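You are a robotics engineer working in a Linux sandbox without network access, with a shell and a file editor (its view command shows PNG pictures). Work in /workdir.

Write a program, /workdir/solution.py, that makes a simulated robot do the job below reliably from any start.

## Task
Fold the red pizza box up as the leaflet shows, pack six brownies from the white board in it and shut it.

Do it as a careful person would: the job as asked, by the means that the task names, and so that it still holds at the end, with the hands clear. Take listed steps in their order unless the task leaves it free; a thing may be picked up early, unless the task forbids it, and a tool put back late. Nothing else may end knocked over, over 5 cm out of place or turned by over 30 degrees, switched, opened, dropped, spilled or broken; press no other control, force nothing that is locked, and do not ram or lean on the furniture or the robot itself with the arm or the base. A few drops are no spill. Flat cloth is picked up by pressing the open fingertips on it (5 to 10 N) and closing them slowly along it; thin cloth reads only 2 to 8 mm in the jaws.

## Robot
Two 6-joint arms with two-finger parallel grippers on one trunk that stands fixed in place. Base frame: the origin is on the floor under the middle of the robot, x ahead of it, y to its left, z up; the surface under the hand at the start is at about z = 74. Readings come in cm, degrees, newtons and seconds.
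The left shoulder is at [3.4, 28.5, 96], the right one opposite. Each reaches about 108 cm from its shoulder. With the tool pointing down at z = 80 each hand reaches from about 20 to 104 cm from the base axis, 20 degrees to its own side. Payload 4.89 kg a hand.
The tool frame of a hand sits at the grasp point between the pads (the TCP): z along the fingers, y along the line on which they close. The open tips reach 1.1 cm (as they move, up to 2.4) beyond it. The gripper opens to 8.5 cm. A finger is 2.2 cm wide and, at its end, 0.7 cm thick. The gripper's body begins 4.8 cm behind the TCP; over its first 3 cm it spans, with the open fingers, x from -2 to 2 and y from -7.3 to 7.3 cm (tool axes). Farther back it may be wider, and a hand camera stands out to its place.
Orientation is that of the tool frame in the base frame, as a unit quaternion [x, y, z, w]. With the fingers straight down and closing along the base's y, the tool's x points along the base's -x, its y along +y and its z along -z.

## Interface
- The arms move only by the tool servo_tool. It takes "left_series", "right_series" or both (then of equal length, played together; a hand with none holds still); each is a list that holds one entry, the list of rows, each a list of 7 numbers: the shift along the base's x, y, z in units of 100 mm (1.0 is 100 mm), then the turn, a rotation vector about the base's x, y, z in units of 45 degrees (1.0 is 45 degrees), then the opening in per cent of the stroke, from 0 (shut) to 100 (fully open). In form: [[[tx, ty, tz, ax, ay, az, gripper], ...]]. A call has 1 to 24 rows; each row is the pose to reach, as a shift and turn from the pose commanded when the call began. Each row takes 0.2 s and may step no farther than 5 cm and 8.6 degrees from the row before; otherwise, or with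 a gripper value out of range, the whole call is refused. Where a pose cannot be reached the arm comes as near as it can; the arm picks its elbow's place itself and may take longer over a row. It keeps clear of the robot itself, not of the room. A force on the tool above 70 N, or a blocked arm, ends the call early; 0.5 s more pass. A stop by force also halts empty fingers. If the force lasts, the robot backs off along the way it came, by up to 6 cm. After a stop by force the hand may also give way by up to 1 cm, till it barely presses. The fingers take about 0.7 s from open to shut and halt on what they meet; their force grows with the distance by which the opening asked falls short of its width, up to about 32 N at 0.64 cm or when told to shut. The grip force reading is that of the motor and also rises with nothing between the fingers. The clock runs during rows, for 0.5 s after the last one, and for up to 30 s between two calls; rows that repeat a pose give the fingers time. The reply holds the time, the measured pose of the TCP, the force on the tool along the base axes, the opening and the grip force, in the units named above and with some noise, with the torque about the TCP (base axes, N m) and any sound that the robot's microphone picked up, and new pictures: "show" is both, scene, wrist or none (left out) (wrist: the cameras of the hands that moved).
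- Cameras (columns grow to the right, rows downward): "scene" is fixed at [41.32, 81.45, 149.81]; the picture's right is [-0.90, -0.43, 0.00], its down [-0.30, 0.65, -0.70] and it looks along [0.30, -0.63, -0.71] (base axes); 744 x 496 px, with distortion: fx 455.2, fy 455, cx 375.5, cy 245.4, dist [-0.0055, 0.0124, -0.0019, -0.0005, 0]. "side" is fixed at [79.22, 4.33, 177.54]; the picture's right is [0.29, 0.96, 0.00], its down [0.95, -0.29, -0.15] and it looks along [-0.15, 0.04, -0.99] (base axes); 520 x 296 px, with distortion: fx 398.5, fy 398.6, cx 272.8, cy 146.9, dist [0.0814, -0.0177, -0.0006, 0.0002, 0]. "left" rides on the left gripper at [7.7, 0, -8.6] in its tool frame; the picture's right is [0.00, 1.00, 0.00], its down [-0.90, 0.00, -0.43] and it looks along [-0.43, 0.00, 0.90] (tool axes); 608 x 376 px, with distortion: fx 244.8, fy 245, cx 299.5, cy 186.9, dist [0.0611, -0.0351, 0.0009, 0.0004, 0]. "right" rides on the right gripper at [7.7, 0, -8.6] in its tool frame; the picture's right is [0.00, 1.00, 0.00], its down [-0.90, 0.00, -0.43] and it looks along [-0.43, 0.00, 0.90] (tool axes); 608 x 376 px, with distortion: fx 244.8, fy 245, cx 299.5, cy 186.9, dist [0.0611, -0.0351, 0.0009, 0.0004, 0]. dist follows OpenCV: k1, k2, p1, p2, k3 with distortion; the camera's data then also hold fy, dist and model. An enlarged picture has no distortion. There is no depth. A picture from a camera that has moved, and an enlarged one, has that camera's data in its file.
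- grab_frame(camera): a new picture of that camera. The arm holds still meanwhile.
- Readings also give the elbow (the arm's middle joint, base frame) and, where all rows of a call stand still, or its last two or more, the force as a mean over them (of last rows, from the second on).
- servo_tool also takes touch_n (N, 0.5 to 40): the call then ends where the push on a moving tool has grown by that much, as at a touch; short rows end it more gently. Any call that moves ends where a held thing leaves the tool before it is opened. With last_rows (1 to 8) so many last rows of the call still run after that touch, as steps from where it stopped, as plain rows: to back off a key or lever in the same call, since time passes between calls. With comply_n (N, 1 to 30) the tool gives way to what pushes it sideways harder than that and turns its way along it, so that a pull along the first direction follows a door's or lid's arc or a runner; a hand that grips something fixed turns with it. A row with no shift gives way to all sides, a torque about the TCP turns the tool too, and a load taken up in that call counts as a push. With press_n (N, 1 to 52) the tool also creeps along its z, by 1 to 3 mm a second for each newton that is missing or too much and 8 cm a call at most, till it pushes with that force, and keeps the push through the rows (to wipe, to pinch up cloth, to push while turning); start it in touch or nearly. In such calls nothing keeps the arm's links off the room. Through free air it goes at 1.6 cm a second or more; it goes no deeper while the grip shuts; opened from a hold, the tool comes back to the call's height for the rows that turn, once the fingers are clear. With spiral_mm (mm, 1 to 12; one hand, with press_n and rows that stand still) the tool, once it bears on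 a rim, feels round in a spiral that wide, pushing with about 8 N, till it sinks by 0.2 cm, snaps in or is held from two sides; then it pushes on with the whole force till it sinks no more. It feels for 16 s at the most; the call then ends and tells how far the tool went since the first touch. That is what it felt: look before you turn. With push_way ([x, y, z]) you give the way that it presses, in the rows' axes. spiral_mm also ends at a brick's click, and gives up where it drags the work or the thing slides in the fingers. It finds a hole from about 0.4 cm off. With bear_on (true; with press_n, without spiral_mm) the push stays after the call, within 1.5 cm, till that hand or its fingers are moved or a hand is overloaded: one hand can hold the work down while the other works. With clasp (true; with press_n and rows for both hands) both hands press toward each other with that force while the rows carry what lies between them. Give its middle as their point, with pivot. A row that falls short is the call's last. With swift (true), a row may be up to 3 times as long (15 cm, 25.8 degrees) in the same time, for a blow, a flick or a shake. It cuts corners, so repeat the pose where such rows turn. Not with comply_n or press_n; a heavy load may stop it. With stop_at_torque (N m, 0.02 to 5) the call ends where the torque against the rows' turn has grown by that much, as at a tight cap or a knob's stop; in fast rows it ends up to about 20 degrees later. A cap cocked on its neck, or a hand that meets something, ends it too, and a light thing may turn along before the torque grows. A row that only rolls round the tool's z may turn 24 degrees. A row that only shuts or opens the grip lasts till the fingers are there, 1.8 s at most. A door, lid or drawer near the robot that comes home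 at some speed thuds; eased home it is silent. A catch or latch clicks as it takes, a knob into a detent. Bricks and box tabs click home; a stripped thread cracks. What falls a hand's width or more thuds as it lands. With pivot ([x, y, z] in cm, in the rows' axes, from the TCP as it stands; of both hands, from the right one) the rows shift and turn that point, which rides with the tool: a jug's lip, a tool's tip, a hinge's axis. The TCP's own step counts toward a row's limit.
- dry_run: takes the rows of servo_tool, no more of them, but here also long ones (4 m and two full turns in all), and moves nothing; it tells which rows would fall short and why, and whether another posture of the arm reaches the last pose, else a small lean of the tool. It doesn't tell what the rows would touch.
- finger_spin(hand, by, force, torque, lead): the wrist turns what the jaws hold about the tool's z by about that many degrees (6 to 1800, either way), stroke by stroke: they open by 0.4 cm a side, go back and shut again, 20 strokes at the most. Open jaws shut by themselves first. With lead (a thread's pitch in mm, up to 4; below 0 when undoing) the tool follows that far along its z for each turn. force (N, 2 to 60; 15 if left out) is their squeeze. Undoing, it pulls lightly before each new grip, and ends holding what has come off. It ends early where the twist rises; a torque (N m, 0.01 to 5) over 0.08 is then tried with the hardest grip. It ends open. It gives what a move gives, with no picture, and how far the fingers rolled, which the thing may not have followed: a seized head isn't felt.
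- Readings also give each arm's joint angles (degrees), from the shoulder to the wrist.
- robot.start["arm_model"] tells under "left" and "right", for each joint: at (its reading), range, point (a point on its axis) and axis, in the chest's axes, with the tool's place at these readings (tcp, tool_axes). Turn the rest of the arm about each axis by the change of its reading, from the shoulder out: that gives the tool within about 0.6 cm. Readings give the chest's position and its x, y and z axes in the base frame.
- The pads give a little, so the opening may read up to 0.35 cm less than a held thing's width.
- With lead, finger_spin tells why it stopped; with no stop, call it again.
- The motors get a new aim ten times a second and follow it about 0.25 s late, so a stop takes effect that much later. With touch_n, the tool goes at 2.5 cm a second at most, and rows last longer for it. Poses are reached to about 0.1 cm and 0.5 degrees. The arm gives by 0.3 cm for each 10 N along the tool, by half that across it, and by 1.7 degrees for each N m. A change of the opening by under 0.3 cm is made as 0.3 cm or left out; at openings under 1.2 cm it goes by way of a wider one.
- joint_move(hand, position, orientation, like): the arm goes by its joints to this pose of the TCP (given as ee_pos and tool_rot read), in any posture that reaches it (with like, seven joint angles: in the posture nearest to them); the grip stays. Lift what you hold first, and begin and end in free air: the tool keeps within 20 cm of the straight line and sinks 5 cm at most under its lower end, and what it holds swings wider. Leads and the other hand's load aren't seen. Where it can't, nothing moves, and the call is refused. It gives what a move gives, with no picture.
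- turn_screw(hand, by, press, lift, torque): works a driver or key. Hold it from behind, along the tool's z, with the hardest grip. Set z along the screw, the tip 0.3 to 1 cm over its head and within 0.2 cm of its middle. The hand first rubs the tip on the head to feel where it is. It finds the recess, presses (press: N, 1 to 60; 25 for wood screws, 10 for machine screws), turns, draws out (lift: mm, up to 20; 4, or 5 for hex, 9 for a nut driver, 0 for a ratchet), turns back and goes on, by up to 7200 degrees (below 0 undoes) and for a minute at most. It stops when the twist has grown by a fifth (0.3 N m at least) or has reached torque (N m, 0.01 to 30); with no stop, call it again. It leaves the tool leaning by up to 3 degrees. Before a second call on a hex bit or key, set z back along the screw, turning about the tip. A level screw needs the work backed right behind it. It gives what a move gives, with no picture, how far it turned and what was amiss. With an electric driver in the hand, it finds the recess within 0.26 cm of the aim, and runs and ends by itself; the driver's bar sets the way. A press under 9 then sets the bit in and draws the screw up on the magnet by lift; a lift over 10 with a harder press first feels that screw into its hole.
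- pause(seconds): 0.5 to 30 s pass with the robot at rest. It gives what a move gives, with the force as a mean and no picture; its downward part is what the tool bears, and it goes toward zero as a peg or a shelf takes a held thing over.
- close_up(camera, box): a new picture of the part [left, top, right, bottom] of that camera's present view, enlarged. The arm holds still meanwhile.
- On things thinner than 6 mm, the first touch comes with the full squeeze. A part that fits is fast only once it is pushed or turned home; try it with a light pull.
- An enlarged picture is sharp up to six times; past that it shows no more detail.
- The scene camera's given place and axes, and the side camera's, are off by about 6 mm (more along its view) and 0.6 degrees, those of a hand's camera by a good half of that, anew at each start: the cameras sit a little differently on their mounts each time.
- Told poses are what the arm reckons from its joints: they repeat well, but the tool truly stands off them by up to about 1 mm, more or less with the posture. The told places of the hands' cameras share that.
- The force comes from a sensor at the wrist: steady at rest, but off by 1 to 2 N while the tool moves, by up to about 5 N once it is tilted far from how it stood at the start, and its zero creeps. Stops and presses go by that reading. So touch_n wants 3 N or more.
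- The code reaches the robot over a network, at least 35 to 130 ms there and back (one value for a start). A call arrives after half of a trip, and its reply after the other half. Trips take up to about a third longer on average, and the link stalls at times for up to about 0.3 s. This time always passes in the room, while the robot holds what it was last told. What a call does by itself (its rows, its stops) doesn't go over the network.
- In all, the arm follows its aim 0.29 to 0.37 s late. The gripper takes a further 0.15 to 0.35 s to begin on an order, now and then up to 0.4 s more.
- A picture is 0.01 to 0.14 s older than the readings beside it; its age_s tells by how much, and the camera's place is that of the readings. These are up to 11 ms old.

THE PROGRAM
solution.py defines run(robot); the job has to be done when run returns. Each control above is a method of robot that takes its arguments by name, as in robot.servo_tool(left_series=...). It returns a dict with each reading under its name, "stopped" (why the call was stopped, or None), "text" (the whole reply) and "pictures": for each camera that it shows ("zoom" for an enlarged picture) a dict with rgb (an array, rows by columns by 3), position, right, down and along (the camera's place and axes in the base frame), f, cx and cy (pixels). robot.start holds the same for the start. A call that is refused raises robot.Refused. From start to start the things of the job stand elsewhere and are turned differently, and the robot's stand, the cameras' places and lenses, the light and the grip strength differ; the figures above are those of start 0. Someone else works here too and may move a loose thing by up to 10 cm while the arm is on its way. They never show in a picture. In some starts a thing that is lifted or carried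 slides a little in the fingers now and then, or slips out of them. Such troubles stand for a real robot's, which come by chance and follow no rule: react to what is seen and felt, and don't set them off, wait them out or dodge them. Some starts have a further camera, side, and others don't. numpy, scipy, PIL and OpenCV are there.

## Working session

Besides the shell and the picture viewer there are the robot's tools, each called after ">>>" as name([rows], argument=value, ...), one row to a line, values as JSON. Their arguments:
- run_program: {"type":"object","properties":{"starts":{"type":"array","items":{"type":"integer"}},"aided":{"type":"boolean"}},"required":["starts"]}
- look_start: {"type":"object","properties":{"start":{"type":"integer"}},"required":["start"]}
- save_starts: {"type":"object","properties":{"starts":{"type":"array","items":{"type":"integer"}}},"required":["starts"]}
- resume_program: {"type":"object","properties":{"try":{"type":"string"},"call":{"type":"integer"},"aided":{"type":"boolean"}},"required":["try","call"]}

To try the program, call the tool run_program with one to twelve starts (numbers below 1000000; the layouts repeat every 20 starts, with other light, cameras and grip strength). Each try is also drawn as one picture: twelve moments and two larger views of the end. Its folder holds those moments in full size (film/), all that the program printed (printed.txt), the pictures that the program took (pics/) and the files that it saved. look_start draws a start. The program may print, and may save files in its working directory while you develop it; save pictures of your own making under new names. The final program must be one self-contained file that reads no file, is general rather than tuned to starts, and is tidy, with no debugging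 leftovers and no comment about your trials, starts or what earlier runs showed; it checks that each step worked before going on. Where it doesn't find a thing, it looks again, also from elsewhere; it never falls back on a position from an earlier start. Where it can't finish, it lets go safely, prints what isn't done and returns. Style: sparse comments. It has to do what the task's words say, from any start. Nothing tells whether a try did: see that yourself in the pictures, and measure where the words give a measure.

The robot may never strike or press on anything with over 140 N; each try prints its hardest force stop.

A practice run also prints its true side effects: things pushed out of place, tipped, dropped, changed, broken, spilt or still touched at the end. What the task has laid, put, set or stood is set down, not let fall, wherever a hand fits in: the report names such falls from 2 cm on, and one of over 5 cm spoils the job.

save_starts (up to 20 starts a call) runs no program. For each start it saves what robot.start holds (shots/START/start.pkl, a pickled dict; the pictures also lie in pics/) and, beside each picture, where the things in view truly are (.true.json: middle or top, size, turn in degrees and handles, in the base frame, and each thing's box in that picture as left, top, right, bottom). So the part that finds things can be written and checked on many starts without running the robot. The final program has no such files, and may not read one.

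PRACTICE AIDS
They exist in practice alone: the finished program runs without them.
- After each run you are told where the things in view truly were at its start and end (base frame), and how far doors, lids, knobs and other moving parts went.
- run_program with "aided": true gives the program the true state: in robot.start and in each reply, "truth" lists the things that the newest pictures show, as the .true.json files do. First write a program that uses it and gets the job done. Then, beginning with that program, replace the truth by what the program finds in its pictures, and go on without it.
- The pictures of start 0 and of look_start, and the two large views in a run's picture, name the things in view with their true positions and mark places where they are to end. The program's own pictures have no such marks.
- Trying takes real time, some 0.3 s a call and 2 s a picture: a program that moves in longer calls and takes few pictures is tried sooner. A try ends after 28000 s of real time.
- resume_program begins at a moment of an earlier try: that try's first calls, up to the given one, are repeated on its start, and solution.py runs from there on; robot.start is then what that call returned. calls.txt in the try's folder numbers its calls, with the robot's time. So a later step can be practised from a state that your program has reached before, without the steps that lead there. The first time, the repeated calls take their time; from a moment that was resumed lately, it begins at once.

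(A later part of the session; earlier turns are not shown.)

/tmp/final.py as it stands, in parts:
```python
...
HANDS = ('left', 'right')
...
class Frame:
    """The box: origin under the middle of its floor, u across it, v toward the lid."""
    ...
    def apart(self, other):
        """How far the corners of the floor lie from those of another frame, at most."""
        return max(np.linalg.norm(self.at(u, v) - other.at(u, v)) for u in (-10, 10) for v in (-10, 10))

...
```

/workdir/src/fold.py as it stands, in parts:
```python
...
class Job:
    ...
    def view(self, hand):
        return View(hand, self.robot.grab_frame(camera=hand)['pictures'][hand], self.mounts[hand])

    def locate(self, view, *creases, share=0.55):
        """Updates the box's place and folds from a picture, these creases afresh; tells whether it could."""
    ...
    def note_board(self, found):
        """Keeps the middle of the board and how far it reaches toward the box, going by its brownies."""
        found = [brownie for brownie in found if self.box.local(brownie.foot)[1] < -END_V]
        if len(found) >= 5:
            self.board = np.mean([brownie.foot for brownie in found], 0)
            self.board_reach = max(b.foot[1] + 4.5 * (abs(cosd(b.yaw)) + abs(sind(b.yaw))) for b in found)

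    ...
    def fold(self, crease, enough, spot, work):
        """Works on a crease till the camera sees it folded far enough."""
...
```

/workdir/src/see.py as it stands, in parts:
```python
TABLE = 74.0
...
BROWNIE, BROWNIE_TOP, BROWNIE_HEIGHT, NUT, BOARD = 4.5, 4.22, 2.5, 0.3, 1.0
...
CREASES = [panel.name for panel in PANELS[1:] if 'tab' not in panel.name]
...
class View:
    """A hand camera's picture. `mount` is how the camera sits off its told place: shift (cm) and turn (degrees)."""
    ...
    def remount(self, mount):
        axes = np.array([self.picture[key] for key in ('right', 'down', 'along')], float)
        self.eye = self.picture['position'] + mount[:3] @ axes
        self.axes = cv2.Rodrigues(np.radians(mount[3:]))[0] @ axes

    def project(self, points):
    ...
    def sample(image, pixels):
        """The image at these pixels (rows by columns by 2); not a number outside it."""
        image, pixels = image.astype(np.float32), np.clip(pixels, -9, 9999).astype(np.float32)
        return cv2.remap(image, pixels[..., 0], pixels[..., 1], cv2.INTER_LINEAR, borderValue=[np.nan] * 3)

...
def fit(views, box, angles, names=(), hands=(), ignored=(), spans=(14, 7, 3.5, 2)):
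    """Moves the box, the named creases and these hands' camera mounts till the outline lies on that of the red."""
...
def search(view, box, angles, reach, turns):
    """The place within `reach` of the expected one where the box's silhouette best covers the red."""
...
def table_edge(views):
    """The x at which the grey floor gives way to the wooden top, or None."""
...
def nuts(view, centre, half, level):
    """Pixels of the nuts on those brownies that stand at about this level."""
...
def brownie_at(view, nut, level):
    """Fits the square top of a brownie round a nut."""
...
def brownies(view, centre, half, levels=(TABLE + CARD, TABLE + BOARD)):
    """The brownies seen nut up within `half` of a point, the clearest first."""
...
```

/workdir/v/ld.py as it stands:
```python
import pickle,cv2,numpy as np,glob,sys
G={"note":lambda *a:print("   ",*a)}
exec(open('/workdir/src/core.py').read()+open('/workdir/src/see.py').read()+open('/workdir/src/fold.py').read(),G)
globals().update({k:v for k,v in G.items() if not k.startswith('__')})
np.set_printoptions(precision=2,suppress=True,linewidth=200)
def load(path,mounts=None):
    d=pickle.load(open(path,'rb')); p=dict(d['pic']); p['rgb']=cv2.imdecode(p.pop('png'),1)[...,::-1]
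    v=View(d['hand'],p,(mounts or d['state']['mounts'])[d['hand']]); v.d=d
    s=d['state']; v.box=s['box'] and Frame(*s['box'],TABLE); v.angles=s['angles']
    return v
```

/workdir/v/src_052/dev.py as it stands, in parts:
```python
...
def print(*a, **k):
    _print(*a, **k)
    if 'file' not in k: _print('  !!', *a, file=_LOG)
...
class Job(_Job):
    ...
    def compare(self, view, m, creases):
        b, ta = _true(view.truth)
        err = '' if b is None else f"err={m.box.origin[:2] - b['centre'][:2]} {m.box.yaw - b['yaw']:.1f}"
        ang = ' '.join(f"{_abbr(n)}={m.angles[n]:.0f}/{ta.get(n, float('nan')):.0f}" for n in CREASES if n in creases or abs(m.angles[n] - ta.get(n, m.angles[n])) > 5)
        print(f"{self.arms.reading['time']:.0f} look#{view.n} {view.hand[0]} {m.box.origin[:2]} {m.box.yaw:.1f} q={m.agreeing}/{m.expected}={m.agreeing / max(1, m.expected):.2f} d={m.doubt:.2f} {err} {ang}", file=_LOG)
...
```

View /tmp/m.png

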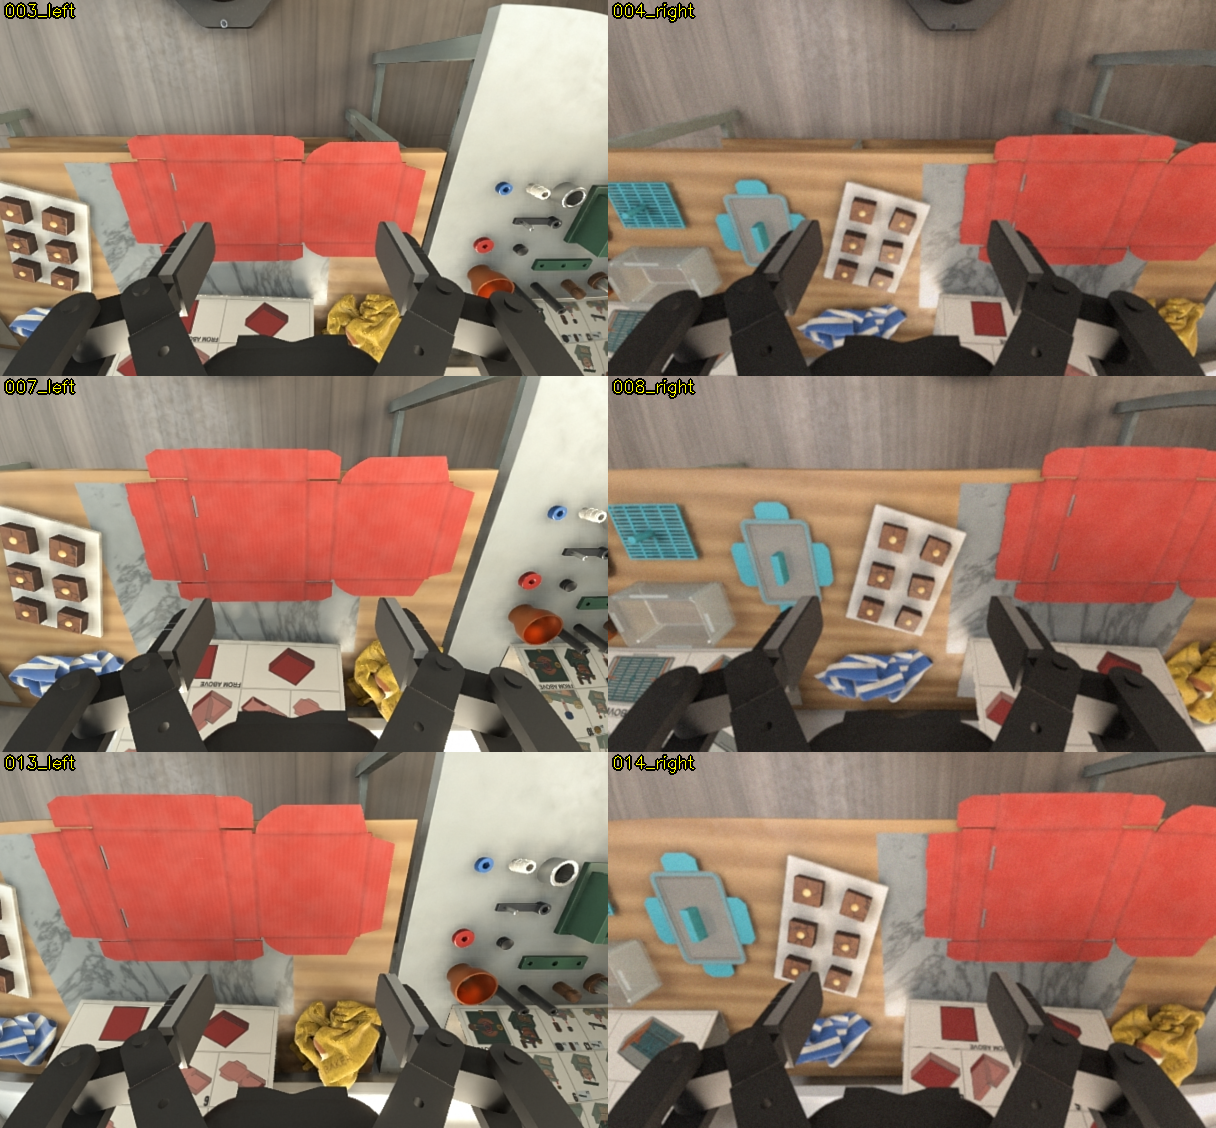

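```bash
cd /workdir && cat >> v/ld.py <<'E'
import json
def loadpic(path,mount=None):
    p=json.load(open(path[:-4]+'.json')); p['rgb']=cv2.imread(path)[...,::-1]
    p={k:(np.array(v,float) if isinstance(v,list) else v) for k,v in p.items()}
    return View('left' if 'left' in path else 'right',p,np.zeros(6) if mount is None else mount)
E
cat > /tmp/t.py <<'E'
import sys; sys.path.insert(0,'/workdir/v')
from ld import *
P='/workdir/runs/053_start105/pics/'
ang=dict.fromkeys(CREASES,0.0)
for a,b in (('003','004'),('007','008'),('010','011'),('013','014'),('017','018')):
    l,r=loadpic(P+a+'_left.png'),loadpic(P+b+'_right.png')
    box=search(l, Frame(l.eye[0] + 20, l.eye[1], 0, TABLE), ang, 27, range(-60, 61, 4))
    m=fit([l],box,ang)
    print(a,m.box.origin,m.box.yaw,m.agreeing,m.expected,m.doubt)
    ns=nuts(r,r.eye+20*X,32,TABLE+BOARD)
    print('  nuts',len(ns),[(round(float(x.score),2),x.foot[:2].round(1).tolist()) for x in [brownie_at(r,n,TABLE+BOARD) for n in ns]])
E
python3 /tmp/t.py
```

```text
003 [61.07 13.12 74.  ] 0.20895745182308173 106 227 0.09366203952955215
  nuts 7 [(0.63, [60.2, -26.6]), (0.54, [62.8, -19.1]), (0.57, [67.8, -29.0]), (0.38, [70.3, -21.4]), (0.07, [73.1, -50.6]), (0.51, [75.3, -31.5]), (0.34, [77.9, -23.9])]
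007 [61.36 12.99 74.  ] 0.16125702625042615 135 256 0.07248457074407974
  nuts 6 [(0.65, [60.5, -26.7]), (0.61, [62.9, -19.2]), (0.65, [67.9, -29.1]), (0.52, [70.4, -21.6]), (0.59, [75.3, -31.5]), (0.49, [77.9, -24.0])]
010 [60.89 12.99 74.  ] 0.2646919664237799 79 198 0.10359844785248898
  nuts 6 [(0.34, [60.2, -26.0]), (0.45, [62.6, -19.1]), (0.24, [67.6, -28.6]), (0.4, [70.2, -21.5]), (0.35, [75.4, -30.8]), (0.4, [77.6, -24.2])]
013 [61.48 13.07 74.  ] 0.15333724168810453 125 251 0.07663825825884957
  nuts 6 [(0.75, [60.6, -26.3]), (0.67, [63.0, -18.9]), (0.71, [68.0, -28.7]), (0.62, [70.4, -21.2]), (0.51, [75.5, -31.1]), (0.58, [77.9, -23.8])]
017 [61.17 12.65 74.  ] 0.17299952876299504 114 240 0.09957772477401206
  nuts 6 [(0.57, [60.3, -26.9]), (0.6, [62.6, -19.5]), (0.49, [67.8, -29.2]), (0.55, [70.3, -21.9]), (0.44, [75.3, -31.7]), (0.44, [77.8, -24.2])]
```

```bash
cd /workdir && for d in runs/048_* runs/052_*; do echo -n "$d: "; head -8 $d/log.txt | grep -o "q=[0-9/]*=[0-9.]*" | head -4 | sed 's/.*=//' | tr '\n' ' '; grep -i -m2 "mount\|calib\|edge [0-9]" $d/log.txt | cut -c1-200 | tr '\n' ' '; echo; done; sed -n '/def locate/,/def stance/p;/def survey/,/# Holding/p' src/fold.py
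```

```text
runs/048_start20: 0.78 0.89 0.80 0.77     edge 49.75 
runs/048_start21: 0.94 0.92 0.86 0.92     edge 39.75 
runs/048_start22: 0.97 0.99 0.93 0.87     edge 35.25 
runs/048_start23: 0.89 1.00 0.94 0.92     edge 39.75 
runs/048_start25: 0.91 1.00 0.94 0.92     edge 49.75 
runs/048_start27: 0.96 0.94 0.87 0.83     edge 39.75 
runs/048_start31: 0.75 1.00 0.87 0.76     edge 50.0 
runs/048_start33: 0.63 0.78 0.66 0.47     edge 34.75 
runs/048_start34: 0.98 1.00 0.92 0.94     edge 29.75 
runs/048_start36: 0.90 0.90 0.71 0.75     edge 29.75 
runs/048_start38: 0.68 0.66 0.58 0.33     edge 30.0 
runs/048_start39: 0.85 0.91 0.86 0.87     edge 45.0 
runs/052_start24: 0.87 0.94 1.00 0.94     edge 50.0 
runs/052_start28: 0.68 0.60 0.52 0.44     edge 35.0 
runs/052_start29: 0.57 0.56 0.56 0.43     edge 35.0 
runs/052_start30: 0.53 0.58 0.60 0.55     edge 39.75 
runs/052_start32: 0.92 1.00 0.95 0.88     edge 45.0 
runs/052_start37: 0.71 0.69 0.58 0.57     edge 40.0 
runs/052_start40: 0.75 0.83 0.81 0.75     edge 49.75 
runs/052_start42: 0.89 0.90 0.84 0.80     edge 35.0 
runs/052_start53: 0.93 0.98 0.95 0.87     edge 34.75 
runs/052_start54: 0.98 0.93 0.90 0.93     edge 30.0 
runs/052_start56: 1.00 1.00 0.94 0.95     edge 30.0 
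runs/052_start58: 1.00 0.97 0.88 0.79     edge 29.75 
    def locate(self, view, *creases, share=0.55):
        """Updates the box's place and folds from a picture, these creases afresh; tells whether it could."""
        unknown = [name for crease in creases for name in family(crease)]
        springy = [name for name in CREASES if (self.angles[name] or name in creases) and name not in self.fixed]
        matches = []
        for box in (self.box, search(view, self.box, self.angles, 13, range(-36, 37, 4))):
            if matches and box.apart(matches[0].box) < 1.5:
                break
            angles = self.angles
            if creases:
                rough = fit([view], box, angles, [name for name in springy if name not in unknown], ignored=unknown)
                box, angles = rough.box, dict(rough.angles)
                for crease in creases:
                    angles[crease] = scan(view, box, angles, crease)
            matches.append(fit([view], box, angles, springy, spans=(5, 3, 2) if creases else (14, 7, 3.5, 2)))
        best = max(matches, key=lambda match: match.agreeing)
        self.compare(view, best, creases)
        if best.agreeing < max(40, share * best.expected) or best.doubt > 0.5:
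            return False
        self.box = best.box
        self.angles = {name: angle if angle > 3 else 0.0 for name, angle in best.angles.items()}
        return True

    def stance(self, spot):
    def survey(self):
        """Finds the blank and the board from high up."""
        arms, level = self.arms, TABLE + 34
        arms.together({hand: arms.shifted(hand, max(0, level - arms.aim[hand][0][2]) * Z) for hand in HANDS})
        for dx, dy in ((0, 0), (10, -6), (-6, 8), (14, 8), (4, -14)):
            arms.together({hand: (np.array([44 + dx, y + dy, level]), upright(Y), STROKE)
                           for hand, y in zip(HANDS, (28, -18))})
            left, right = map(self.view, HANDS)
            self.box = search(left, Frame(left.eye[0] + 20, left.eye[1], 0, TABLE), self.angles, 27, range(-60, 61, 4))
            if self.locate(left):
                self.note_board(brownies(right, right.eye + 20 * X, 32, [TABLE + BOARD]))
                note('survey', self.board, self.board_reach)
                if self.board is not None:
                    self.overviews = [left, right]
                    return
        raise Failed('the flat box or the brownies are not to be seen')

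    def calibrate(self):
        """Learns how the cameras sit on their mounts, and where the table ends, from three pairs of pictures."""
        pairs = [(Spot('left', -2, 14, 31, 0), Spot('right', -2, -26, 30, 0)),
                 (Spot('left', -2, 18, 25, -30), Spot('right', -2, -17, 23, 15)),
                 (Spot('left', -2, 22, 24, -80), Spot('right', -2, -14, 22, 80))]
        views = []
        for spots in pairs * 3:
            self.arms.together({spot.hand: self.stance(spot._replace(yaw=spot.yaw - self.box.yaw)) for spot in spots})
            before, pair = self.box, [self.view(hand) for hand in HANDS]
            if not self.locate(pair[0]):
                continue
            views = pair + (views if self.box.apart(before) < 1.6 else [])
            if len(views) >= 6:
                match = fit(views, self.box, self.angles, hands=HANDS, spans=(10, 5, 3, 2, 2))
                self.compare(pair[0], match, ())
                self.edge = table_edge(views + self.overviews)
                note('edge', self.edge)
                if match.agreeing > 0.72 * match.expected and self.edge:
                    self.box, self.mounts = match.box, match.mounts
                    return
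                views = pair
        raise Failed('the two cameras do not agree about the box and the table')

    # Holding and shifting the box
```

```bash
cd /workdir && python3 - <<'E'
s=open('src/fold.py').read()
s=s.replace('''    def survey(self):
''','''    def sight(self, view, near, reach, swing):
        """Finds the flat box with a camera whose place on its mount is not known yet; tells whether it could."""
        rough = fit([view], search(view, near, self.angles, reach, range(-swing, swing + 1, 4)), self.angles)
        match = fit([view], rough.box, self.angles, hands=[view.hand], spans=(10, 5, 3, 2))
        self.compare(view, match, ())
        if match.agreeing < max(80, 0.55 * match.expected):
            return False
        self.box = match.box
        return True

    def survey(self):
''')
s=s.replace('''            self.box = search(left, Frame(left.eye[0] + 20, left.eye[1], 0, TABLE), self.angles, 27, range(-60, 61, 4))
            if self.locate(left):
''','''            if self.sight(left, Frame(left.eye[0] + 20, left.eye[1], 0, TABLE), 27, 60):
''')
s=s.replace('''            if not self.locate(pair[0]):
                continue
''','''            if not self.sight(pair[0], before, 13, 36):
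                continue
''')
s=s.replace('''                self.edge = table_edge(views + self.overviews)
''','''                for view in self.overviews:
                    view.remount(match.mounts[view.hand])
                self.edge = table_edge(views + self.overviews)
''')
open('src/fold.py','w').write(s)
E
cat > /tmp/mc.py <<'E'
import sys,os; os.environ['OMP_NUM_THREADS']='1'; os.environ['OPENBLAS_NUM_THREADS']='1'
sys.path.insert(0,'/workdir/v')
from ld import *
from multiprocessing import Pool
cv2.setNumThreads(1)
ang=dict.fromkeys(CREASES,0.0)
def final_mounts(d):
    f=sorted(glob.glob(d+'/view*.pkl'))[-1]
    return pickle.load(open(f,'rb'))['state']['mounts']
def one(a):
    d,seed,k=a
    M=final_mounts(d); rng=np.random.default_rng(seed)
    err={h:rng.normal(size=6)*np.array([.3,.3,.45,.35,.35,.35])*k for h in HANDS}
    def mk(n):
        v=load(f'{d}/view{n:03d}.pkl',M)
        if k:
            v.remount(M[v.hand]+err[v.hand])
            p=dict(v.picture); p['position']=v.eye; p['right'],p['down'],p['along']=v.axes
        else: p=v.picture
        w=View(v.hand,p,np.zeros(6)); w.d=v.d; return w
    job=Job.__new__(Job); job.angles=ang; job.box=None; job.board=None; qs=[]
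    job.compare=lambda v,m,c: qs.append((int(m.agreeing),round(m.agreeing/max(1,m.expected),2)))
    vs=[mk(n) for n in range(1,9)]
    if vs[0].d['state']['box'] is not None or pickle.load(open(f'{d}/view003.pkl','rb'))['state']['board'] is None: return d+' skip'
    l,r=vs[:2]; ok=[job.sight(l,Frame(l.eye[0] + 20, l.eye[1], 0, TABLE), 27, 60)]
    if not ok[0]: return f'{d} FAIL {qs} {err["left"]}'
    job.note_board(brownies(r, r.eye + 20 * X, 32, [TABLE + BOARD])); moves=[]
    for n in (2,4,6):
        b=job.box; ok.append(job.sight(vs[n],b,13,36)); moves.append(round(job.box.apart(b),1))
    m=fit(vs[2:],job.box,ang,hands=HANDS,spans=(10,5,3,2,2))
    for v in vs[:2]: v.remount(m.mounts[v.hand])
    e=table_edge(vs)
    T=[t for t in vs[6].d['truth'] if t['name']=='red pizza box'][0]
    return f"{d[-11:]} {all(ok)} {job.board is not None} {qs} mv={moves} q={m.agreeing/m.expected:.2f} edge={e} err={m.box.origin[:2]-T['centre'][:2]} M={M['left'] if not k else err['left']}"
if __name__=='__main__':
    k=float(sys.argv[1]); ds=sorted(glob.glob('/workdir/runs/048_*')+glob.glob('/workdir/runs/052_*'))
    with Pool(os.cpu_count()) as p:
        for r in p.imap(one,[(d,i+int(k*100),k) for i,d in enumerate(ds)]): print(r)
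E
nproc; time python3 /tmp/mc.py 0
```

```text
2
    rise 539.1461029052734 36.16878604888916
    rise 185.88791275024414 104.31167030334473
    rise 271.0555419921875 67.36121368408203
    rise 397.4017868041992 99.03119277954102
    rise 593.5409545898438 94.08656311035156
    rise 562.9216461181641 21.298315048217773
    rise 355.81925201416016 28.65243673324585
    rise 384.6583709716797 45.49730205535889
    rise 626.1922302246094 19.090197563171387
    rise 535.2679901123047 46.91095733642578
    rise 590.3318328857422 18.801198959350586
    rise 416.91251373291016 66.38319396972656
    rise 358.3407287597656 36.253273487091064
    rise 602.6334838867188 14.575713872909546
    rise 498.6536102294922 45.3925199508667
    rise 325.69132232666016 44.259254455566406
    rise 536.6206359863281 34.191636085510254
    rise 595.1646575927734 72.39250946044922
    rise 620.8973846435547 46.49539089202881
    rise 419.8354797363281 100.01457023620605
    rise 541.5807647705078 81.99108695983887
/workdir/runs/048_start20 skip
048_start21 True True [(235, np.float64(0.94)), (264, np.float64(1.0)), (235, np.float64(0.94)), (177, np.float64(0.94))] mv=[np.float64(0.2), np.float64(0.3), np.float64(0.4)] q=0.96 edge=40.0 err=[-0.03  0.05] M=[ 0.47 -0.04  0.18  0.1  -0.34  0.12]
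048_start22 True True [(250, np.float64(0.97)), (266, np.float64(0.99)), (231, np.float64(0.93)), (175, np.float64(0.92))] mv=[np.float64(0.1), np.float64(0.1), np.float64(0.1)] q=0.95 edge=35.25 err=[0.03 0.03] M=[-0.04 -0.18  0.04 -0.09 -0.07 -0.03]
048_start23 True True [(203, np.float64(0.89)), (263, np.float64(1.0)), (232, np.float64(0.94)), (174, np.float64(0.92))] mv=[np.float64(0.1), np.float64(0.1), np.float64(0.3)] q=0.93 edge=39.75 err=[-0.01  0.05] M=[ 0.17  0.29 -0.01 -0.1  -0.12 -0.25]
048_start25 True True [(200, np.float64(0.92)), (268, np.float64(1.0)), (232, np.float64(0.94)), (175, np.float64(0.92))] mv=[np.float64(0.2), np.float64(0.2), np.float64(0.3)] q=0.94 edge=49.75 err=[-0.11 -0.12] M=[-0.17 -0.15 -0.12  0.07 -0.26 -0.18]
048_start27 True True [(242, np.float64(0.96)), (214, np.float64(0.94)), (173, np.float64(0.9)), (156, np.float64(0.87))] mv=[np.float64(0.0), np.float64(0.0), np.float64(0.4)] q=0.93 edge=40.0 err=[0.05 0.02] M=[ 0.02  0.12  0.21  0.52  0.25 -0.15]
048_start31 True True [(167, np.float64(0.87)), (269, np.float64(1.0)), (243, np.float64(0.95)), (173, np.float64(0.89))] mv=[np.float64(0.1), np.float64(0.1), np.float64(0.1)] q=0.95 edge=50.0 err=[ 0.1  -0.07] M=[ 0.1   0.05 -0.06  0.37  0.19 -0.17]
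048_start33 True True [(238, np.float64(0.94)), (200, np.float64(0.98)), (255, np.float64(0.95)), (178, np.float64(0.88))] mv=[np.float64(0.1), np.float64(0.1), np.float64(0.3)] q=0.90 edge=34.75 err=[-0.07  0.03] M=[ 0.38 -0.03 -0.46  0.25  0.24  0.18]
048_start34 True True [(229, np.float64(1.0)), (269, np.float64(1.0)), (218, np.float64(0.94)), (174, np.float64(0.95))] mv=[np.float64(0.1), np.float64(0.1), np.float64(0.4)] q=0.92 edge=29.75 err=[-0.01  0.02] M=[ 0.1   0.18  0.32  0.43  0.35 -0.12]
048_start36 True True [(248, np.float64(1.0)), (270, np.float64(1.0)), (221, np.float64(0.94)), (176, np.float64(0.95))] mv=[np.float64(0.1), np.float64(0.2), np.float64(0.5)] q=0.93 edge=30.0 err=[ 0.02 -0.07] M=[ 0.26  0.17  0.53  0.24  0.1  -0.09]
048_start38 True True [(249, np.float64(1.0)), (248, np.float64(1.0)), (245, np.float64(0.95)), (174, np.float64(0.87))] mv=[np.float64(0.1), np.float64(0.1), np.float64(0.1)] q=0.92 edge=30.0 err=[0.01 0.15] M=[ 0.02  0.24 -0.44  0.23  0.24  0.18]
048_start39 True True [(169, np.float64(0.86)), (264, np.float64(1.0)), (244, np.float64(0.95)), (174, np.float64(0.88))] mv=[np.float64(0.1), np.float64(0.1), np.float64(0.2)] q=0.95 edge=45.0 err=[0.09 0.05] M=[ 0.01  0.22 -0.07  0.02  0.14  0.29]
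/workdir/runs/052_start24 skip
052_start28 True True [(248, np.float64(0.98)), (248, np.float64(1.0)), (219, np.float64(0.94)), (174, np.float64(0.95))] mv=[np.float64(0.1), np.float64(0.2), np.float64(0.2)] q=0.95 edge=35.0 err=[0.04 0.09] M=[ 0.26  0.12 -0.66 -0.15  0.25 -0.23]
052_start29 True True [(255, np.float64(0.99)), (224, np.float64(1.0)), (251, np.float64(0.96)), (171, np.float64(0.84))] mv=[np.float64(0.1), np.float64(0.3), np.float64(0.4)] q=0.90 edge=34.75 err=[0.04 0.08] M=[ 0.09 -0.1  -0.74 -0.02  0.   -0.49]
/workdir/runs/052_start30 skip
052_start32 True True [(210, np.float64(0.92)), (234, np.float64(1.0)), (247, np.float64(0.95)), (179, np.float64(0.89))] mv=[np.float64(0.1), np.float64(0.1), np.float64(0.1)] q=0.94 edge=45.0 err=[0.1  0.07] M=[ 0.33  0.11  0.11 -0.03  0.24 -0.02]
052_start37 True True [(224, np.float64(0.93)), (226, np.float64(1.0)), (249, np.float64(0.95)), (169, np.float64(0.82))] mv=[np.float64(0.2), np.float64(0.2), np.float64(0.2)] q=0.88 edge=40.0 err=[0.06 0.01] M=[-0.29  0.31 -0.48 -0.28 -0.22  0.16]
052_start40 True True [(156, np.float64(0.8)), (211, np.float64(0.98)), (253, np.float64(0.94)), (171, np.float64(0.83))] mv=[np.float64(0.2), np.float64(0.1), np.float64(0.2)] q=0.91 edge=49.75 err=[-0.05  0.19] M=[ 0.27 -0.17  0.35  0.25  0.54 -0.05]
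052_start42 True True [(251, np.float64(0.98)), (260, np.float64(1.0)), (226, np.float64(0.94)), (178, np.float64(0.93))] mv=[np.float64(0.1), np.float64(0.0), np.float64(0.2)] q=0.94 edge=35.0 err=[0.02 0.06] M=[ 0.16  0.24 -0.15  0.07  0.22 -0.22]
052_start53 True True [(234, np.float64(0.93)), (207, np.float64(0.97)), (256, np.float64(0.95)), (184, np.float64(0.87))] mv=[np.float64(0.1), np.float64(0.2), np.float64(0.2)] q=0.91 edge=34.75 err=[-0.11  0.05] M=[ 0.18 -0.25 -0.11  0.11  0.19 -0.16]
052_start54 True True [(243, np.float64(1.0)), (260, np.float64(1.0)), (221, np.float64(0.95)), (176, np.float64(0.94))] mv=[np.float64(0.1), np.float64(0.2), np.float64(0.2)] q=0.91 edge=30.0 err=[0.19 0.03] M=[ 0.2  -0.15 -0.3   0.01 -0.02  0.14]
052_start56 True True [(248, np.float64(1.0)), (265, np.float64(1.0)), (221, np.float64(0.94)), (175, np.float64(0.95))] mv=[np.float64(0.0), np.float64(0.1), np.float64(0.4)] q=0.93 edge=30.0 err=[0.15 0.18] M=[ 0.29  0.27  0.3   0.11  0.15 -0.08]
052_start58 True True [(246, np.float64(1.0)), (262, np.float64(1.0)), (243, np.float64(0.95)), (173, np.float64(0.9))] mv=[np.float64(0.2), np.float64(0.1), np.float64(0.3)] q=0.94 edge=29.75 err=[-0.11  0.04] M=[ 0.29  0.    0.3   0.13 -0.06  0.16]
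real	0m18.821s
user	0m35.216s
sys	0m0.538s
```

```bash
cd /workdir && sed -i 's/round(m.agreeing\/max(1,m.expected),2)/round(float(m.agreeing\/max(1,m.expected)),2)/; s/moves.append(round(job.box.apart(b),1))/moves.append(round(float(job.box.apart(b)),1))/' /tmp/mc.py && python3 /tmp/mc.py 1.5 | grep -v rise | cut -c1-230; python3 /tmp/mc.py 2 | grep -v rise | cut -c1-230; grep -h "rise" runs/04[4-8]_start*/log.txt runs/052*/log.txt -H | sort -k3 -n | head -8
```

```text
/workdir/runs/048_start20 skip
048_start21 True True [(235, 0.94), (267, 1.0), (235, 0.94), (177, 0.94)] mv=[0.2, 0.5, 1.0] q=0.96 edge=40.0 err=[-0.04  0.05] M=[-0.89 -0.51 -0.76  0.67 -0.87  0.53]
048_start22 True True [(250, 0.97), (265, 0.99), (232, 0.94), (175, 0.92)] mv=[0.1, 0.2, 0.4] q=0.95 edge=35.25 err=[0.02 0.02] M=[-0.44 -0.02 -0.53  0.08 -0.33  0.22]
048_start23 True True [(200, 0.9), (264, 1.0), (232, 0.94), (174, 0.92)] mv=[0.2, 0.4, 0.6] q=0.93 edge=39.75 err=[-0.01  0.05] M=[ 0.66  0.2   0.44  0.39  0.03 -0.56]
048_start25 True True [(203, 0.92), (264, 1.0), (232, 0.94), (176, 0.92)] mv=[0.2, 0.3, 0.3] q=0.94 edge=49.75 err=[-0.1  -0.13] M=[ 0.4  -0.18  0.12 -0.8   0.24 -0.36]
048_start27 True True [(242, 0.96), (215, 0.94), (173, 0.9), (157, 0.87)] mv=[0.2, 0.3, 0.5] q=0.93 edge=40.0 err=[0.05 0.02] M=[ 0.19 -0.63 -0.28  0.05  0.96 -1.44]
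048_start31 True True [(169, 0.88), (268, 1.0), (242, 0.95), (173, 0.89)] mv=[0.1, 0.0, 0.3] q=0.95 edge=50.0 err=[ 0.1  -0.07] M=[-0.09  0.03 -0.71 -0.78 -0.04  0.06]
048_start33 True True [(238, 0.94), (202, 0.98), (255, 0.94), (179, 0.88)] mv=[0.1, 0.3, 0.5] q=0.90 edge=34.75 err=[-0.07  0.03] M=[ 0.09 -0.46 -0.17  0.99 -0.31 -0.08]
048_start34 True True [(229, 1.0), (268, 1.0), (218, 0.94), (175, 0.95)] mv=[0.4, 0.3, 0.8] q=0.92 edge=29.75 err=[-0.01  0.02] M=[ 1.01  0.16 -0.97 -0.46  0.5  -1.7 ]
048_start36 True True [(248, 1.0), (270, 1.0), (221, 0.94), (176, 0.95)] mv=[0.0, 0.3, 0.4] q=0.94 edge=30.0 err=[ 0.02 -0.07] M=[-0.31 -0.54  0.52 -0.14  0.53  0.06]
048_start38 True True [(249, 1.0), (248, 1.0), (245, 0.95), (173, 0.86)] mv=[0.4, 0.4, 0.6] q=0.92 edge=30.0 err=[0.01 0.15] M=[-0.62  0.18 -0.64  0.09 -0.08 -1.2 ]
048_start39 True True [(169, 0.86), (264, 1.0), (244, 0.95), (174, 0.88)] mv=[0.1, 0.8, 1.1] q=0.95 edge=45.0 err=[0.1  0.05] M=[ 0.87  0.56  0.91 -0.14 -0.62 -0.42]
/workdir/runs/052_start24 skip
052_start28 True True [(248, 0.98), (247, 1.0), (219, 0.94), (174, 0.95)] mv=[0.2, 0.4, 0.6] q=0.95 edge=35.0 err=[0.04 0.09] M=[ 0.04  0.42  0.24  1.25 -0.05  1.11]
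052_start29 True True [(255, 0.99), (226, 1.0), (251, 0.96), (171, 0.84)] mv=[0.1, 0.3, 0.5] q=0.90 edge=34.75 err=[0.04 0.07] M=[ 0.61  0.29 -1.18  0.43  0.3  -0.62]
/workdir/runs/052_start30 skip
052_start32 True True [(209, 0.92), (234, 1.0), (247, 0.95), (179, 0.89)] mv=[0.2, 0.5, 0.7] q=0.94 edge=45.0 err=[0.1  0.06] M=[-0.26  0.41  0.86 -0.21  0.15 -0.34]
052_start37 True True [(224, 0.93), (226, 1.0), (249, 0.95), (167, 0.8)] mv=[0.2, 0.4, 0.5] q=0.89 edge=40.0 err=[0.06 0.02] M=[ 0.53 -0.15  0.51  0.47 -0.34  0.02]
052_start40 True True [(157, 0.81), (211, 0.97), (252, 0.93), (171, 0.84)] mv=[0.4, 0.1, 0.3] q=0.91 edge=49.75 err=[-0.06  0.18] M=[-0.25  0.26 -0.23 -0.36  0.42  0.24]
052_start42 True True [(251, 0.98), (261, 1.0), (226, 0.94), (178, 0.93)] mv=[0.1, 0.4, 0.5] q=0.94 edge=35.0 err=[0.03 0.06] M=[ 0.41 -0.08  1.07  0.55  0.14  0.28]
052_start53 True True [(234, 0.93), (211, 0.97), (256, 0.95), (183, 0.87)] mv=[0.1, 0.3, 0.6] q=0.91 edge=34.75 err=[-0.11  0.05] M=[-0.16  0.82 -0.51  1.47  0.79  0.09]
052_start54 True True [(243, 1.0), (260, 1.0), (218, 0.95), (176, 0.94)] mv=[0.0, 0.2, 0.3] q=0.91 edge=30.0 err=[0.19 0.03] M=[0.3  0.04 0.33 0.13 0.75 0.16]
052_start56 True True [(248, 1.0), (265, 1.0), (221, 0.94), (174, 0.95)] mv=[0.1, 0.2, 0.2] q=0.92 edge=30.25 err=[0.17 0.19] M=[-0.22 -0.33  0.73 -0.38  0.87 -0.54]
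052_start58 True True [(246, 1.0), (261, 1.0), (243, 0.95), (173, 0.9)] mv=[0.1, 0.4, 0.5] q=0.94 edge=29.75 err=[-0.11  0.04] M=[ 0.44 -0.04  0.15 -0.94 -0.69 -0.07]
/workdir/runs/048_start20 skip
048_start21 True True [(234, 0.94), (264, 1.0), (235, 0.94), (174, 0.94)] mv=[0.3, 0.7, 1.3] q=0.96 edge=40.0 err=[-0.03  0.05] M=[ 1.16 -0.36 -1.86 -0.56  1.21  0.2 ]
048_start22 True True [(251, 0.98), (262, 0.99), (232, 0.94), (175, 0.92)] mv=[0.2, 0.9, 1.5] q=0.95 edge=35.25 err=[0.03 0.03] M=[ 1.09 -0.44 -0.98 -0.28 -0.81  1.06]
048_start23 True True [(198, 0.9), (263, 1.0), (232, 0.94), (173, 0.91)] mv=[0.4, 0.2, 0.1] q=0.93 edge=39.75 err=[-0.02  0.05] M=[-0.32 -0.21  0.85  1.14 -0.66  1.58]
048_start25 True True [(193, 0.91), (269, 1.0), (232, 0.94), (174, 0.91)] mv=[0.2, 0.6, 1.0] q=0.94 edge=49.75 err=[-0.1  -0.12] M=[ 0.56  0.1   2.02  0.77  0.04 -0.59]
048_start27 True True [(242, 0.96), (215, 0.94), (175, 0.9), (158, 0.87)] mv=[0.1, 1.0, 1.6] q=0.93 edge=40.0 err=[0.05 0.02] M=[-0.21  1.12  1.7   0.38  0.29 -0.04]
048_start31 True True [(166, 0.87), (265, 1.0), (243, 0.95), (174, 0.89)] mv=[0.1, 0.4, 0.6] q=0.95 edge=50.0 err=[ 0.11 -0.08] M=[ 0.41 -0.06  1.24  0.36 -0.14 -0.31]
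048_start33 True True [(238, 0.94), (198, 0.98), (255, 0.95), (178, 0.88)] mv=[0.2, 0.7, 0.9] q=0.90 edge=34.75 err=[-0.07  0.03] M=[ 0.29 -0.94  0.13 -0.58 -0.67  0.52]
048_start34 True True [(229, 1.0), (269, 1.0), (218, 0.94), (174, 0.95)] mv=[0.2, 0.6, 1.2] q=0.92 edge=29.75 err=[-0.02  0.02] M=[-0.17 -0.91 -1.25  0.53 -0.42 -0.4 ]
048_start36 True True [(248, 1.0), (270, 1.0), (221, 0.94), (177, 0.95)] mv=[0.0, 0.4, 0.8] q=0.93 edge=30.0 err=[ 0.01 -0.07] M=[-0.19 -0.21 -1.34 -0.1  -0.07 -1.6 ]
048_start38 True True [(250, 1.0), (248, 1.0), (245, 0.95), (174, 0.87)] mv=[0.1, 0.2, 0.5] q=0.93 edge=30.0 err=[0.01 0.15] M=[-0.61 -0.33  0.5   0.93 -0.2   0.47]
048_start39 True True [(169, 0.86), (264, 1.0), (244, 0.95), (174, 0.88)] mv=[0.4, 0.5, 0.8] q=0.95 edge=45.0 err=[0.09 0.05] M=[-0.73 -0.02 -0.97  0.26  0.43 -1.22]
/workdir/runs/052_start24 skip
052_start28 True True [(248, 0.98), (248, 1.0), (220, 0.94), (173, 0.94)] mv=[0.3, 0.2, 0.4] q=0.95 edge=35.0 err=[0.04 0.09] M=[ 0.14 -0.6  -0.22  0.34  0.07 -1.26]
052_start29 True True [(256, 1.0), (226, 1.0), (251, 0.96), (171, 0.84)] mv=[0.1, 0.8, 1.2] q=0.90 edge=34.75 err=[0.06 0.08] M=[ 1.08  0.18  0.96 -0.19 -0.43  0.49]
/workdir/runs/052_start30 skip
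052_start32 True True [(205, 0.92), (234, 1.0), (247, 0.95), (179, 0.89)] mv=[0.4, 0.9, 1.4] q=0.94 edge=45.0 err=[0.1  0.06] M=[ 0.13  1.22  1.12  0.69  0.42 -1.05]
052_start37 True True [(224, 0.93), (229, 1.0), (249, 0.95), (169, 0.82)] mv=[0.2, 0.6, 1.0] q=0.88 edge=40.0 err=[0.04 0.  ] M=[-0.66 -0.39 -1.21  0.09  1.08  0.28]
052_start40 True True [(157, 0.81), (211, 0.97), (252, 0.93), (170, 0.83)] mv=[0.2, 0.5, 0.7] q=0.91 edge=49.75 err=[-0.05  0.18] M=[ 0.7  -0.53  0.59  0.06  0.16 -0.1 ]
052_start42 True True [(252, 0.98), (265, 1.0), (227, 0.94), (179, 0.93)] mv=[0.0, 0.4, 0.7] q=0.94 edge=35.0 err=[0.02 0.06] M=[-0.82 -0.39  0.79  2.17 -0.86 -0.27]
052_start53 True True [(234, 0.93), (207, 0.97), (256, 0.95), (181, 0.87)] mv=[0.2, 0.2, 0.4] q=0.91 edge=34.75 err=[-0.11  0.05] M=[-0.18 -0.28  0.29 -0.13  1.29  0.14]
052_start54 True True [(243, 1.0), (259, 1.0), (219, 0.95), (175, 0.94)] mv=[0.0, 0.2, 0.6] q=0.91 edge=30.0 err=[0.19 0.03] M=[ 0.42 -0.15 -0.66 -0.3   0.69  0.02]
052_start56 True True [(248, 1.0), (264, 1.0), (221, 0.94), (175, 0.95)] mv=[0.0, 0.5, 0.7] q=0.92 edge=30.25 err=[0.18 0.21] M=[-0.02  0.55  0.98 -1.09  0.13 -0.29]
052_start58 True True [(246, 1.0), (262, 1.0), (243, 0.95), (173, 0.9)] mv=[0.0, 0.4, 0.6] q=0.94 edge=29.75 err=[-0.11  0.04] M=[-0.05 -0.44 -0.82 -0.3   0.55  0.37]
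runs/044_start1/log.txt:108 risen l tip=[13.91  0.99  2.4 ] F=[14.9  0.7  4.4] op=0.0 gf=20.2 oF=[-3.  2. 43.] 
runs/044_start1/log.txt:197 risen r tip=[  0.02 -19.55   2.48] F=[ -0.3 -17.    4.1] op=0.0 gf=21.8 oF=[ 2.  4. 34.] 
runs/044_start1/log.txt:283 risen l tip=[-12.65  24.02   1.8 ] F=[-16.    0.7   1.5] op=0.0 gf=21.3 oF=[ 5.  0. 43.] 
runs/044_start1/log.txt:308 risen l tip=[12.4  24.08  2.08] F=[15.9  2.   4.9] op=0.0 gf=21.9 oF=[-3. -3. 44.] 
runs/044_start1/log.txt:333 risen l tip=[ 0.06 37.9   2.13] F=[ 1.7 16.7  5.4] op=0.0 gf=21.4 oF=[-2. -4. 44.] 
runs/044_start1/log.txt:58 risen l tip=[-13.85   0.95   2.12] F=[-16.5   2.4   1. ] op=0.0 gf=21.9 oF=[ 4.  2. 41.] 
runs/044_start10/log.txt:185 risen r tip=[  0.08 -19.56   2.48] F=[ -1.  -15.1   4.5] op=0.0 gf=25.8 oF=[-1.  4. 34.] 
runs/044_start10/log.txt:271 risen l tip=[-12.43  24.04   1.68] F=[-18.5   2.3   1.8] op=0.0 gf=25.1 oF=[ 7.  4. 43.] 
```

```bash
cd /workdir && grep -H "^ *rise " runs/0[45]*_start*/log.txt | awk '{print $3,$4,$1}' | sort -n | head -12; grep -H "^ *rise " runs/0[45]*_start*/log.txt | wc -l; sed -n '/^def table_edge/,/^Brownie/p' src/see.py
```

```text
185.89 103.9 runs/048_start25/log.txt:
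271.06 67.37 runs/048_start31/log.txt:
271.52 56.22 runs/040_start11/log.txt:
272.29 56.37 runs/042_start11/log.txt:
272.98 58.4 runs/041_start11/log.txt:
295.42 97.22 runs/042_start5/log.txt:
300.1 34.1 runs/042_start4/log.txt:
301.38 34.2 runs/044_start4/log.txt:
325.69 44.25 runs/048_start39/log.txt:
336.38 36.04 runs/048_start27/log.txt:
341.48 30.63 runs/044_start12/log.txt:
343.43 32.06 runs/041_start12/log.txt:
63
def table_edge(views):
    """The x at which the grey floor gives way to the wooden top, or None."""
    xs, rise = np.arange(15, 70, 0.25), 0
    for view in views:
        ys = view.eye[1] + np.arange(-36, 36, 0.5)
        pixels = view.project(np.stack([*np.meshgrid(xs, ys, indexing='ij'), np.full((len(xs), len(ys)), TABLE)], -1))
        r, _, b = view.sample(np.where((view.red | view.dark)[..., None], np.nan, view.rgb), pixels).transpose(2, 0, 1)
        warmth = (r - b) / (r + b + 20)
        # from in front of the edge, the table's frame shows too
        rise = rise + np.nansum(np.clip((warmth[4:] - warmth[:-4]) / 0.08, -1, 1), 1) * (xs[2:-2] < view.eye[0] + 5)
    rise = np.convolve(rise, [0.25, 0.5, 0.25], 'same')
    note('rise', rise.max(), np.sort(rise[abs(np.arange(len(rise)) - rise.argmax()) > 6])[-1])
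    return xs[2 + rise.argmax()] if rise.max() > 120 else None


Brownie = namedtuple('Brownie', 'score foot yaw face')  # the face that is up: top, side or bottom
```

```bash
cd /workdir && cat > /tmp/t.py <<'E'
import sys; sys.path.insert(0,'/workdir/v')
from ld import *
d='/workdir/runs/048_start25'
vs=[load(f'{d}/view{n:03d}.pkl') for n in range(1,9)]
ims=[cv2.resize(v.picture['rgb'][...,::-1],None,fx=.6,fy=.6,interpolation=cv2.INTER_AREA) for v in vs]
cv2.imwrite('/tmp/m.png',np.vstack([np.hstack(ims[0::2]),np.hstack(ims[1::2])]))
for v in vs: print(v.eye); table_edge([v])
E
python3 /tmp/t.py
```

```text
[ 36.34  27.99 116.65]
    rise 20.258925914764404 9.240890264511108
[ 36.28 -18.1  116.68]
    rise 9.779101133346558 7.338558197021484
[ 51.58  27.52 114.7 ]
    rise 29.6964054107666 20.013877630233765
[ 51.78 -12.68 113.68]
    rise 88.8383617401123 14.583000659942627
[ 52.57  35.37 108.73]
    rise 11.554161697626114 4.037840321660042
[ 51.89  -5.65 106.68]
    rise 39.93448257446289 8.171367406845093
[ 57.84  43.12 107.72]
    rise 15.988593339920044 5.0
[ 57.96  -8.2  105.7 ]
    rise 22.0 14.374025523662567
```

View /tmp/m.png

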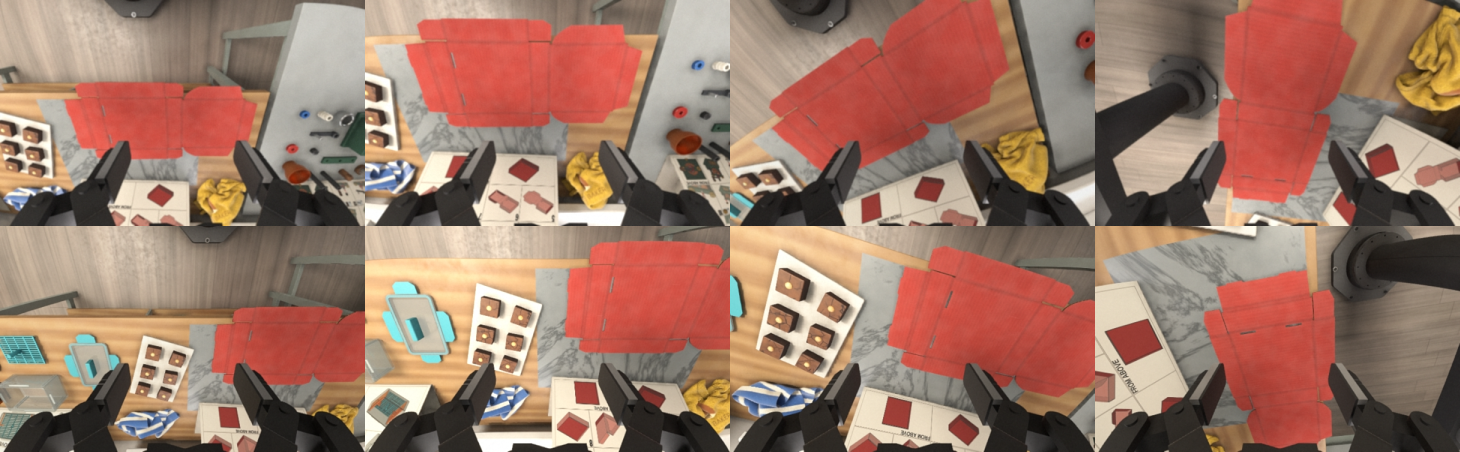

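```bash
cd /workdir && cat > /tmp/t.py <<'E'
import sys; sys.path.insert(0,'/workdir/v')
from ld import *
def prof(views):
    xs, rise = np.arange(15, 70, 0.25), 0
    for view in views:
        ys = view.eye[1] + np.arange(-36, 36, 0.5)
        pixels = view.project(np.stack([*np.meshgrid(xs, ys, indexing='ij'), np.full((len(xs), len(ys)), TABLE)], -1))
        r, _, b = view.sample(np.where((view.red | view.dark)[..., None], np.nan, view.rgb), pixels).transpose(2, 0, 1)
        warmth = (r - b) / (r + b + 20)
        rise = rise + np.nansum(np.clip((warmth[4:] - warmth[:-4]) / 0.08, -1, 1), 1) * (xs[2:-2] < view.eye[0] + 5)
    return xs[2:-2],np.convolve(rise, [0.25, 0.5, 0.25], 'same')
for d in sorted(glob.glob('/workdir/runs/048_*')+glob.glob('/workdir/runs/052_*')):
    M=pickle.load(open(sorted(glob.glob(d+'/view*.pkl'))[-1],'rb'))['state']['mounts']
    vs=[load(f'{d}/view{n:03d}.pkl',M) for n in range(1,9)]
    xs,r=prof(vs); k=r.argmax(); r2=np.where(abs(np.arange(len(r))-k)>6,r,0)
    print(d[-11:],xs[k],int(r[k]),'second',xs[r2.argmax()],int(r2.max()),'box',vs[-1].box.origin[0].round(1))
E
python3 /tmp/t.py
```

```text
048_start20 49.5 479 second 54.5 43 box 67.0
048_start21 40.0 590 second 44.0 18 box 55.9
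048_start22 35.25 539 second 41.25 36 box 52.4
048_start23 39.75 416 second 45.5 66 box 60.6
048_start25 49.75 185 second 46.0 103 box 61.2
048_start27 40.0 357 second 59.25 36 box 55.9
048_start31 50.0 271 second 55.75 67 box 62.8
048_start33 34.75 604 second 45.5 13 box 52.7
048_start34 29.75 397 second 39.75 99 box 45.7
048_start36 30.0 498 second 39.0 45 box 48.0
048_start38 30.0 595 second 36.5 99 box 48.2
048_start39 45.0 325 second 54.5 44 box 63.1
052_start24 50.0 480 second 35.5 33 box 68.9
052_start28 35.0 563 second 51.5 21 box 53.5
052_start29 34.75 533 second 39.75 35 box 51.1
052_start30 39.75 805 second 49.75 75 box 58.5
052_start32 45.0 355 second 49.75 28 box 58.7
052_start37 40.0 594 second 44.25 71 box 57.1
052_start40 49.75 385 second 54.75 45 box 67.0
052_start42 35.0 621 second 41.0 46 box 52.1
052_start53 34.75 625 second 45.75 19 box 52.9
052_start54 30.0 419 second 39.75 99 box 46.4
052_start56 30.0 535 second 36.75 46 box 48.2
052_start58 29.75 541 second 36.25 81 box 47.8
```

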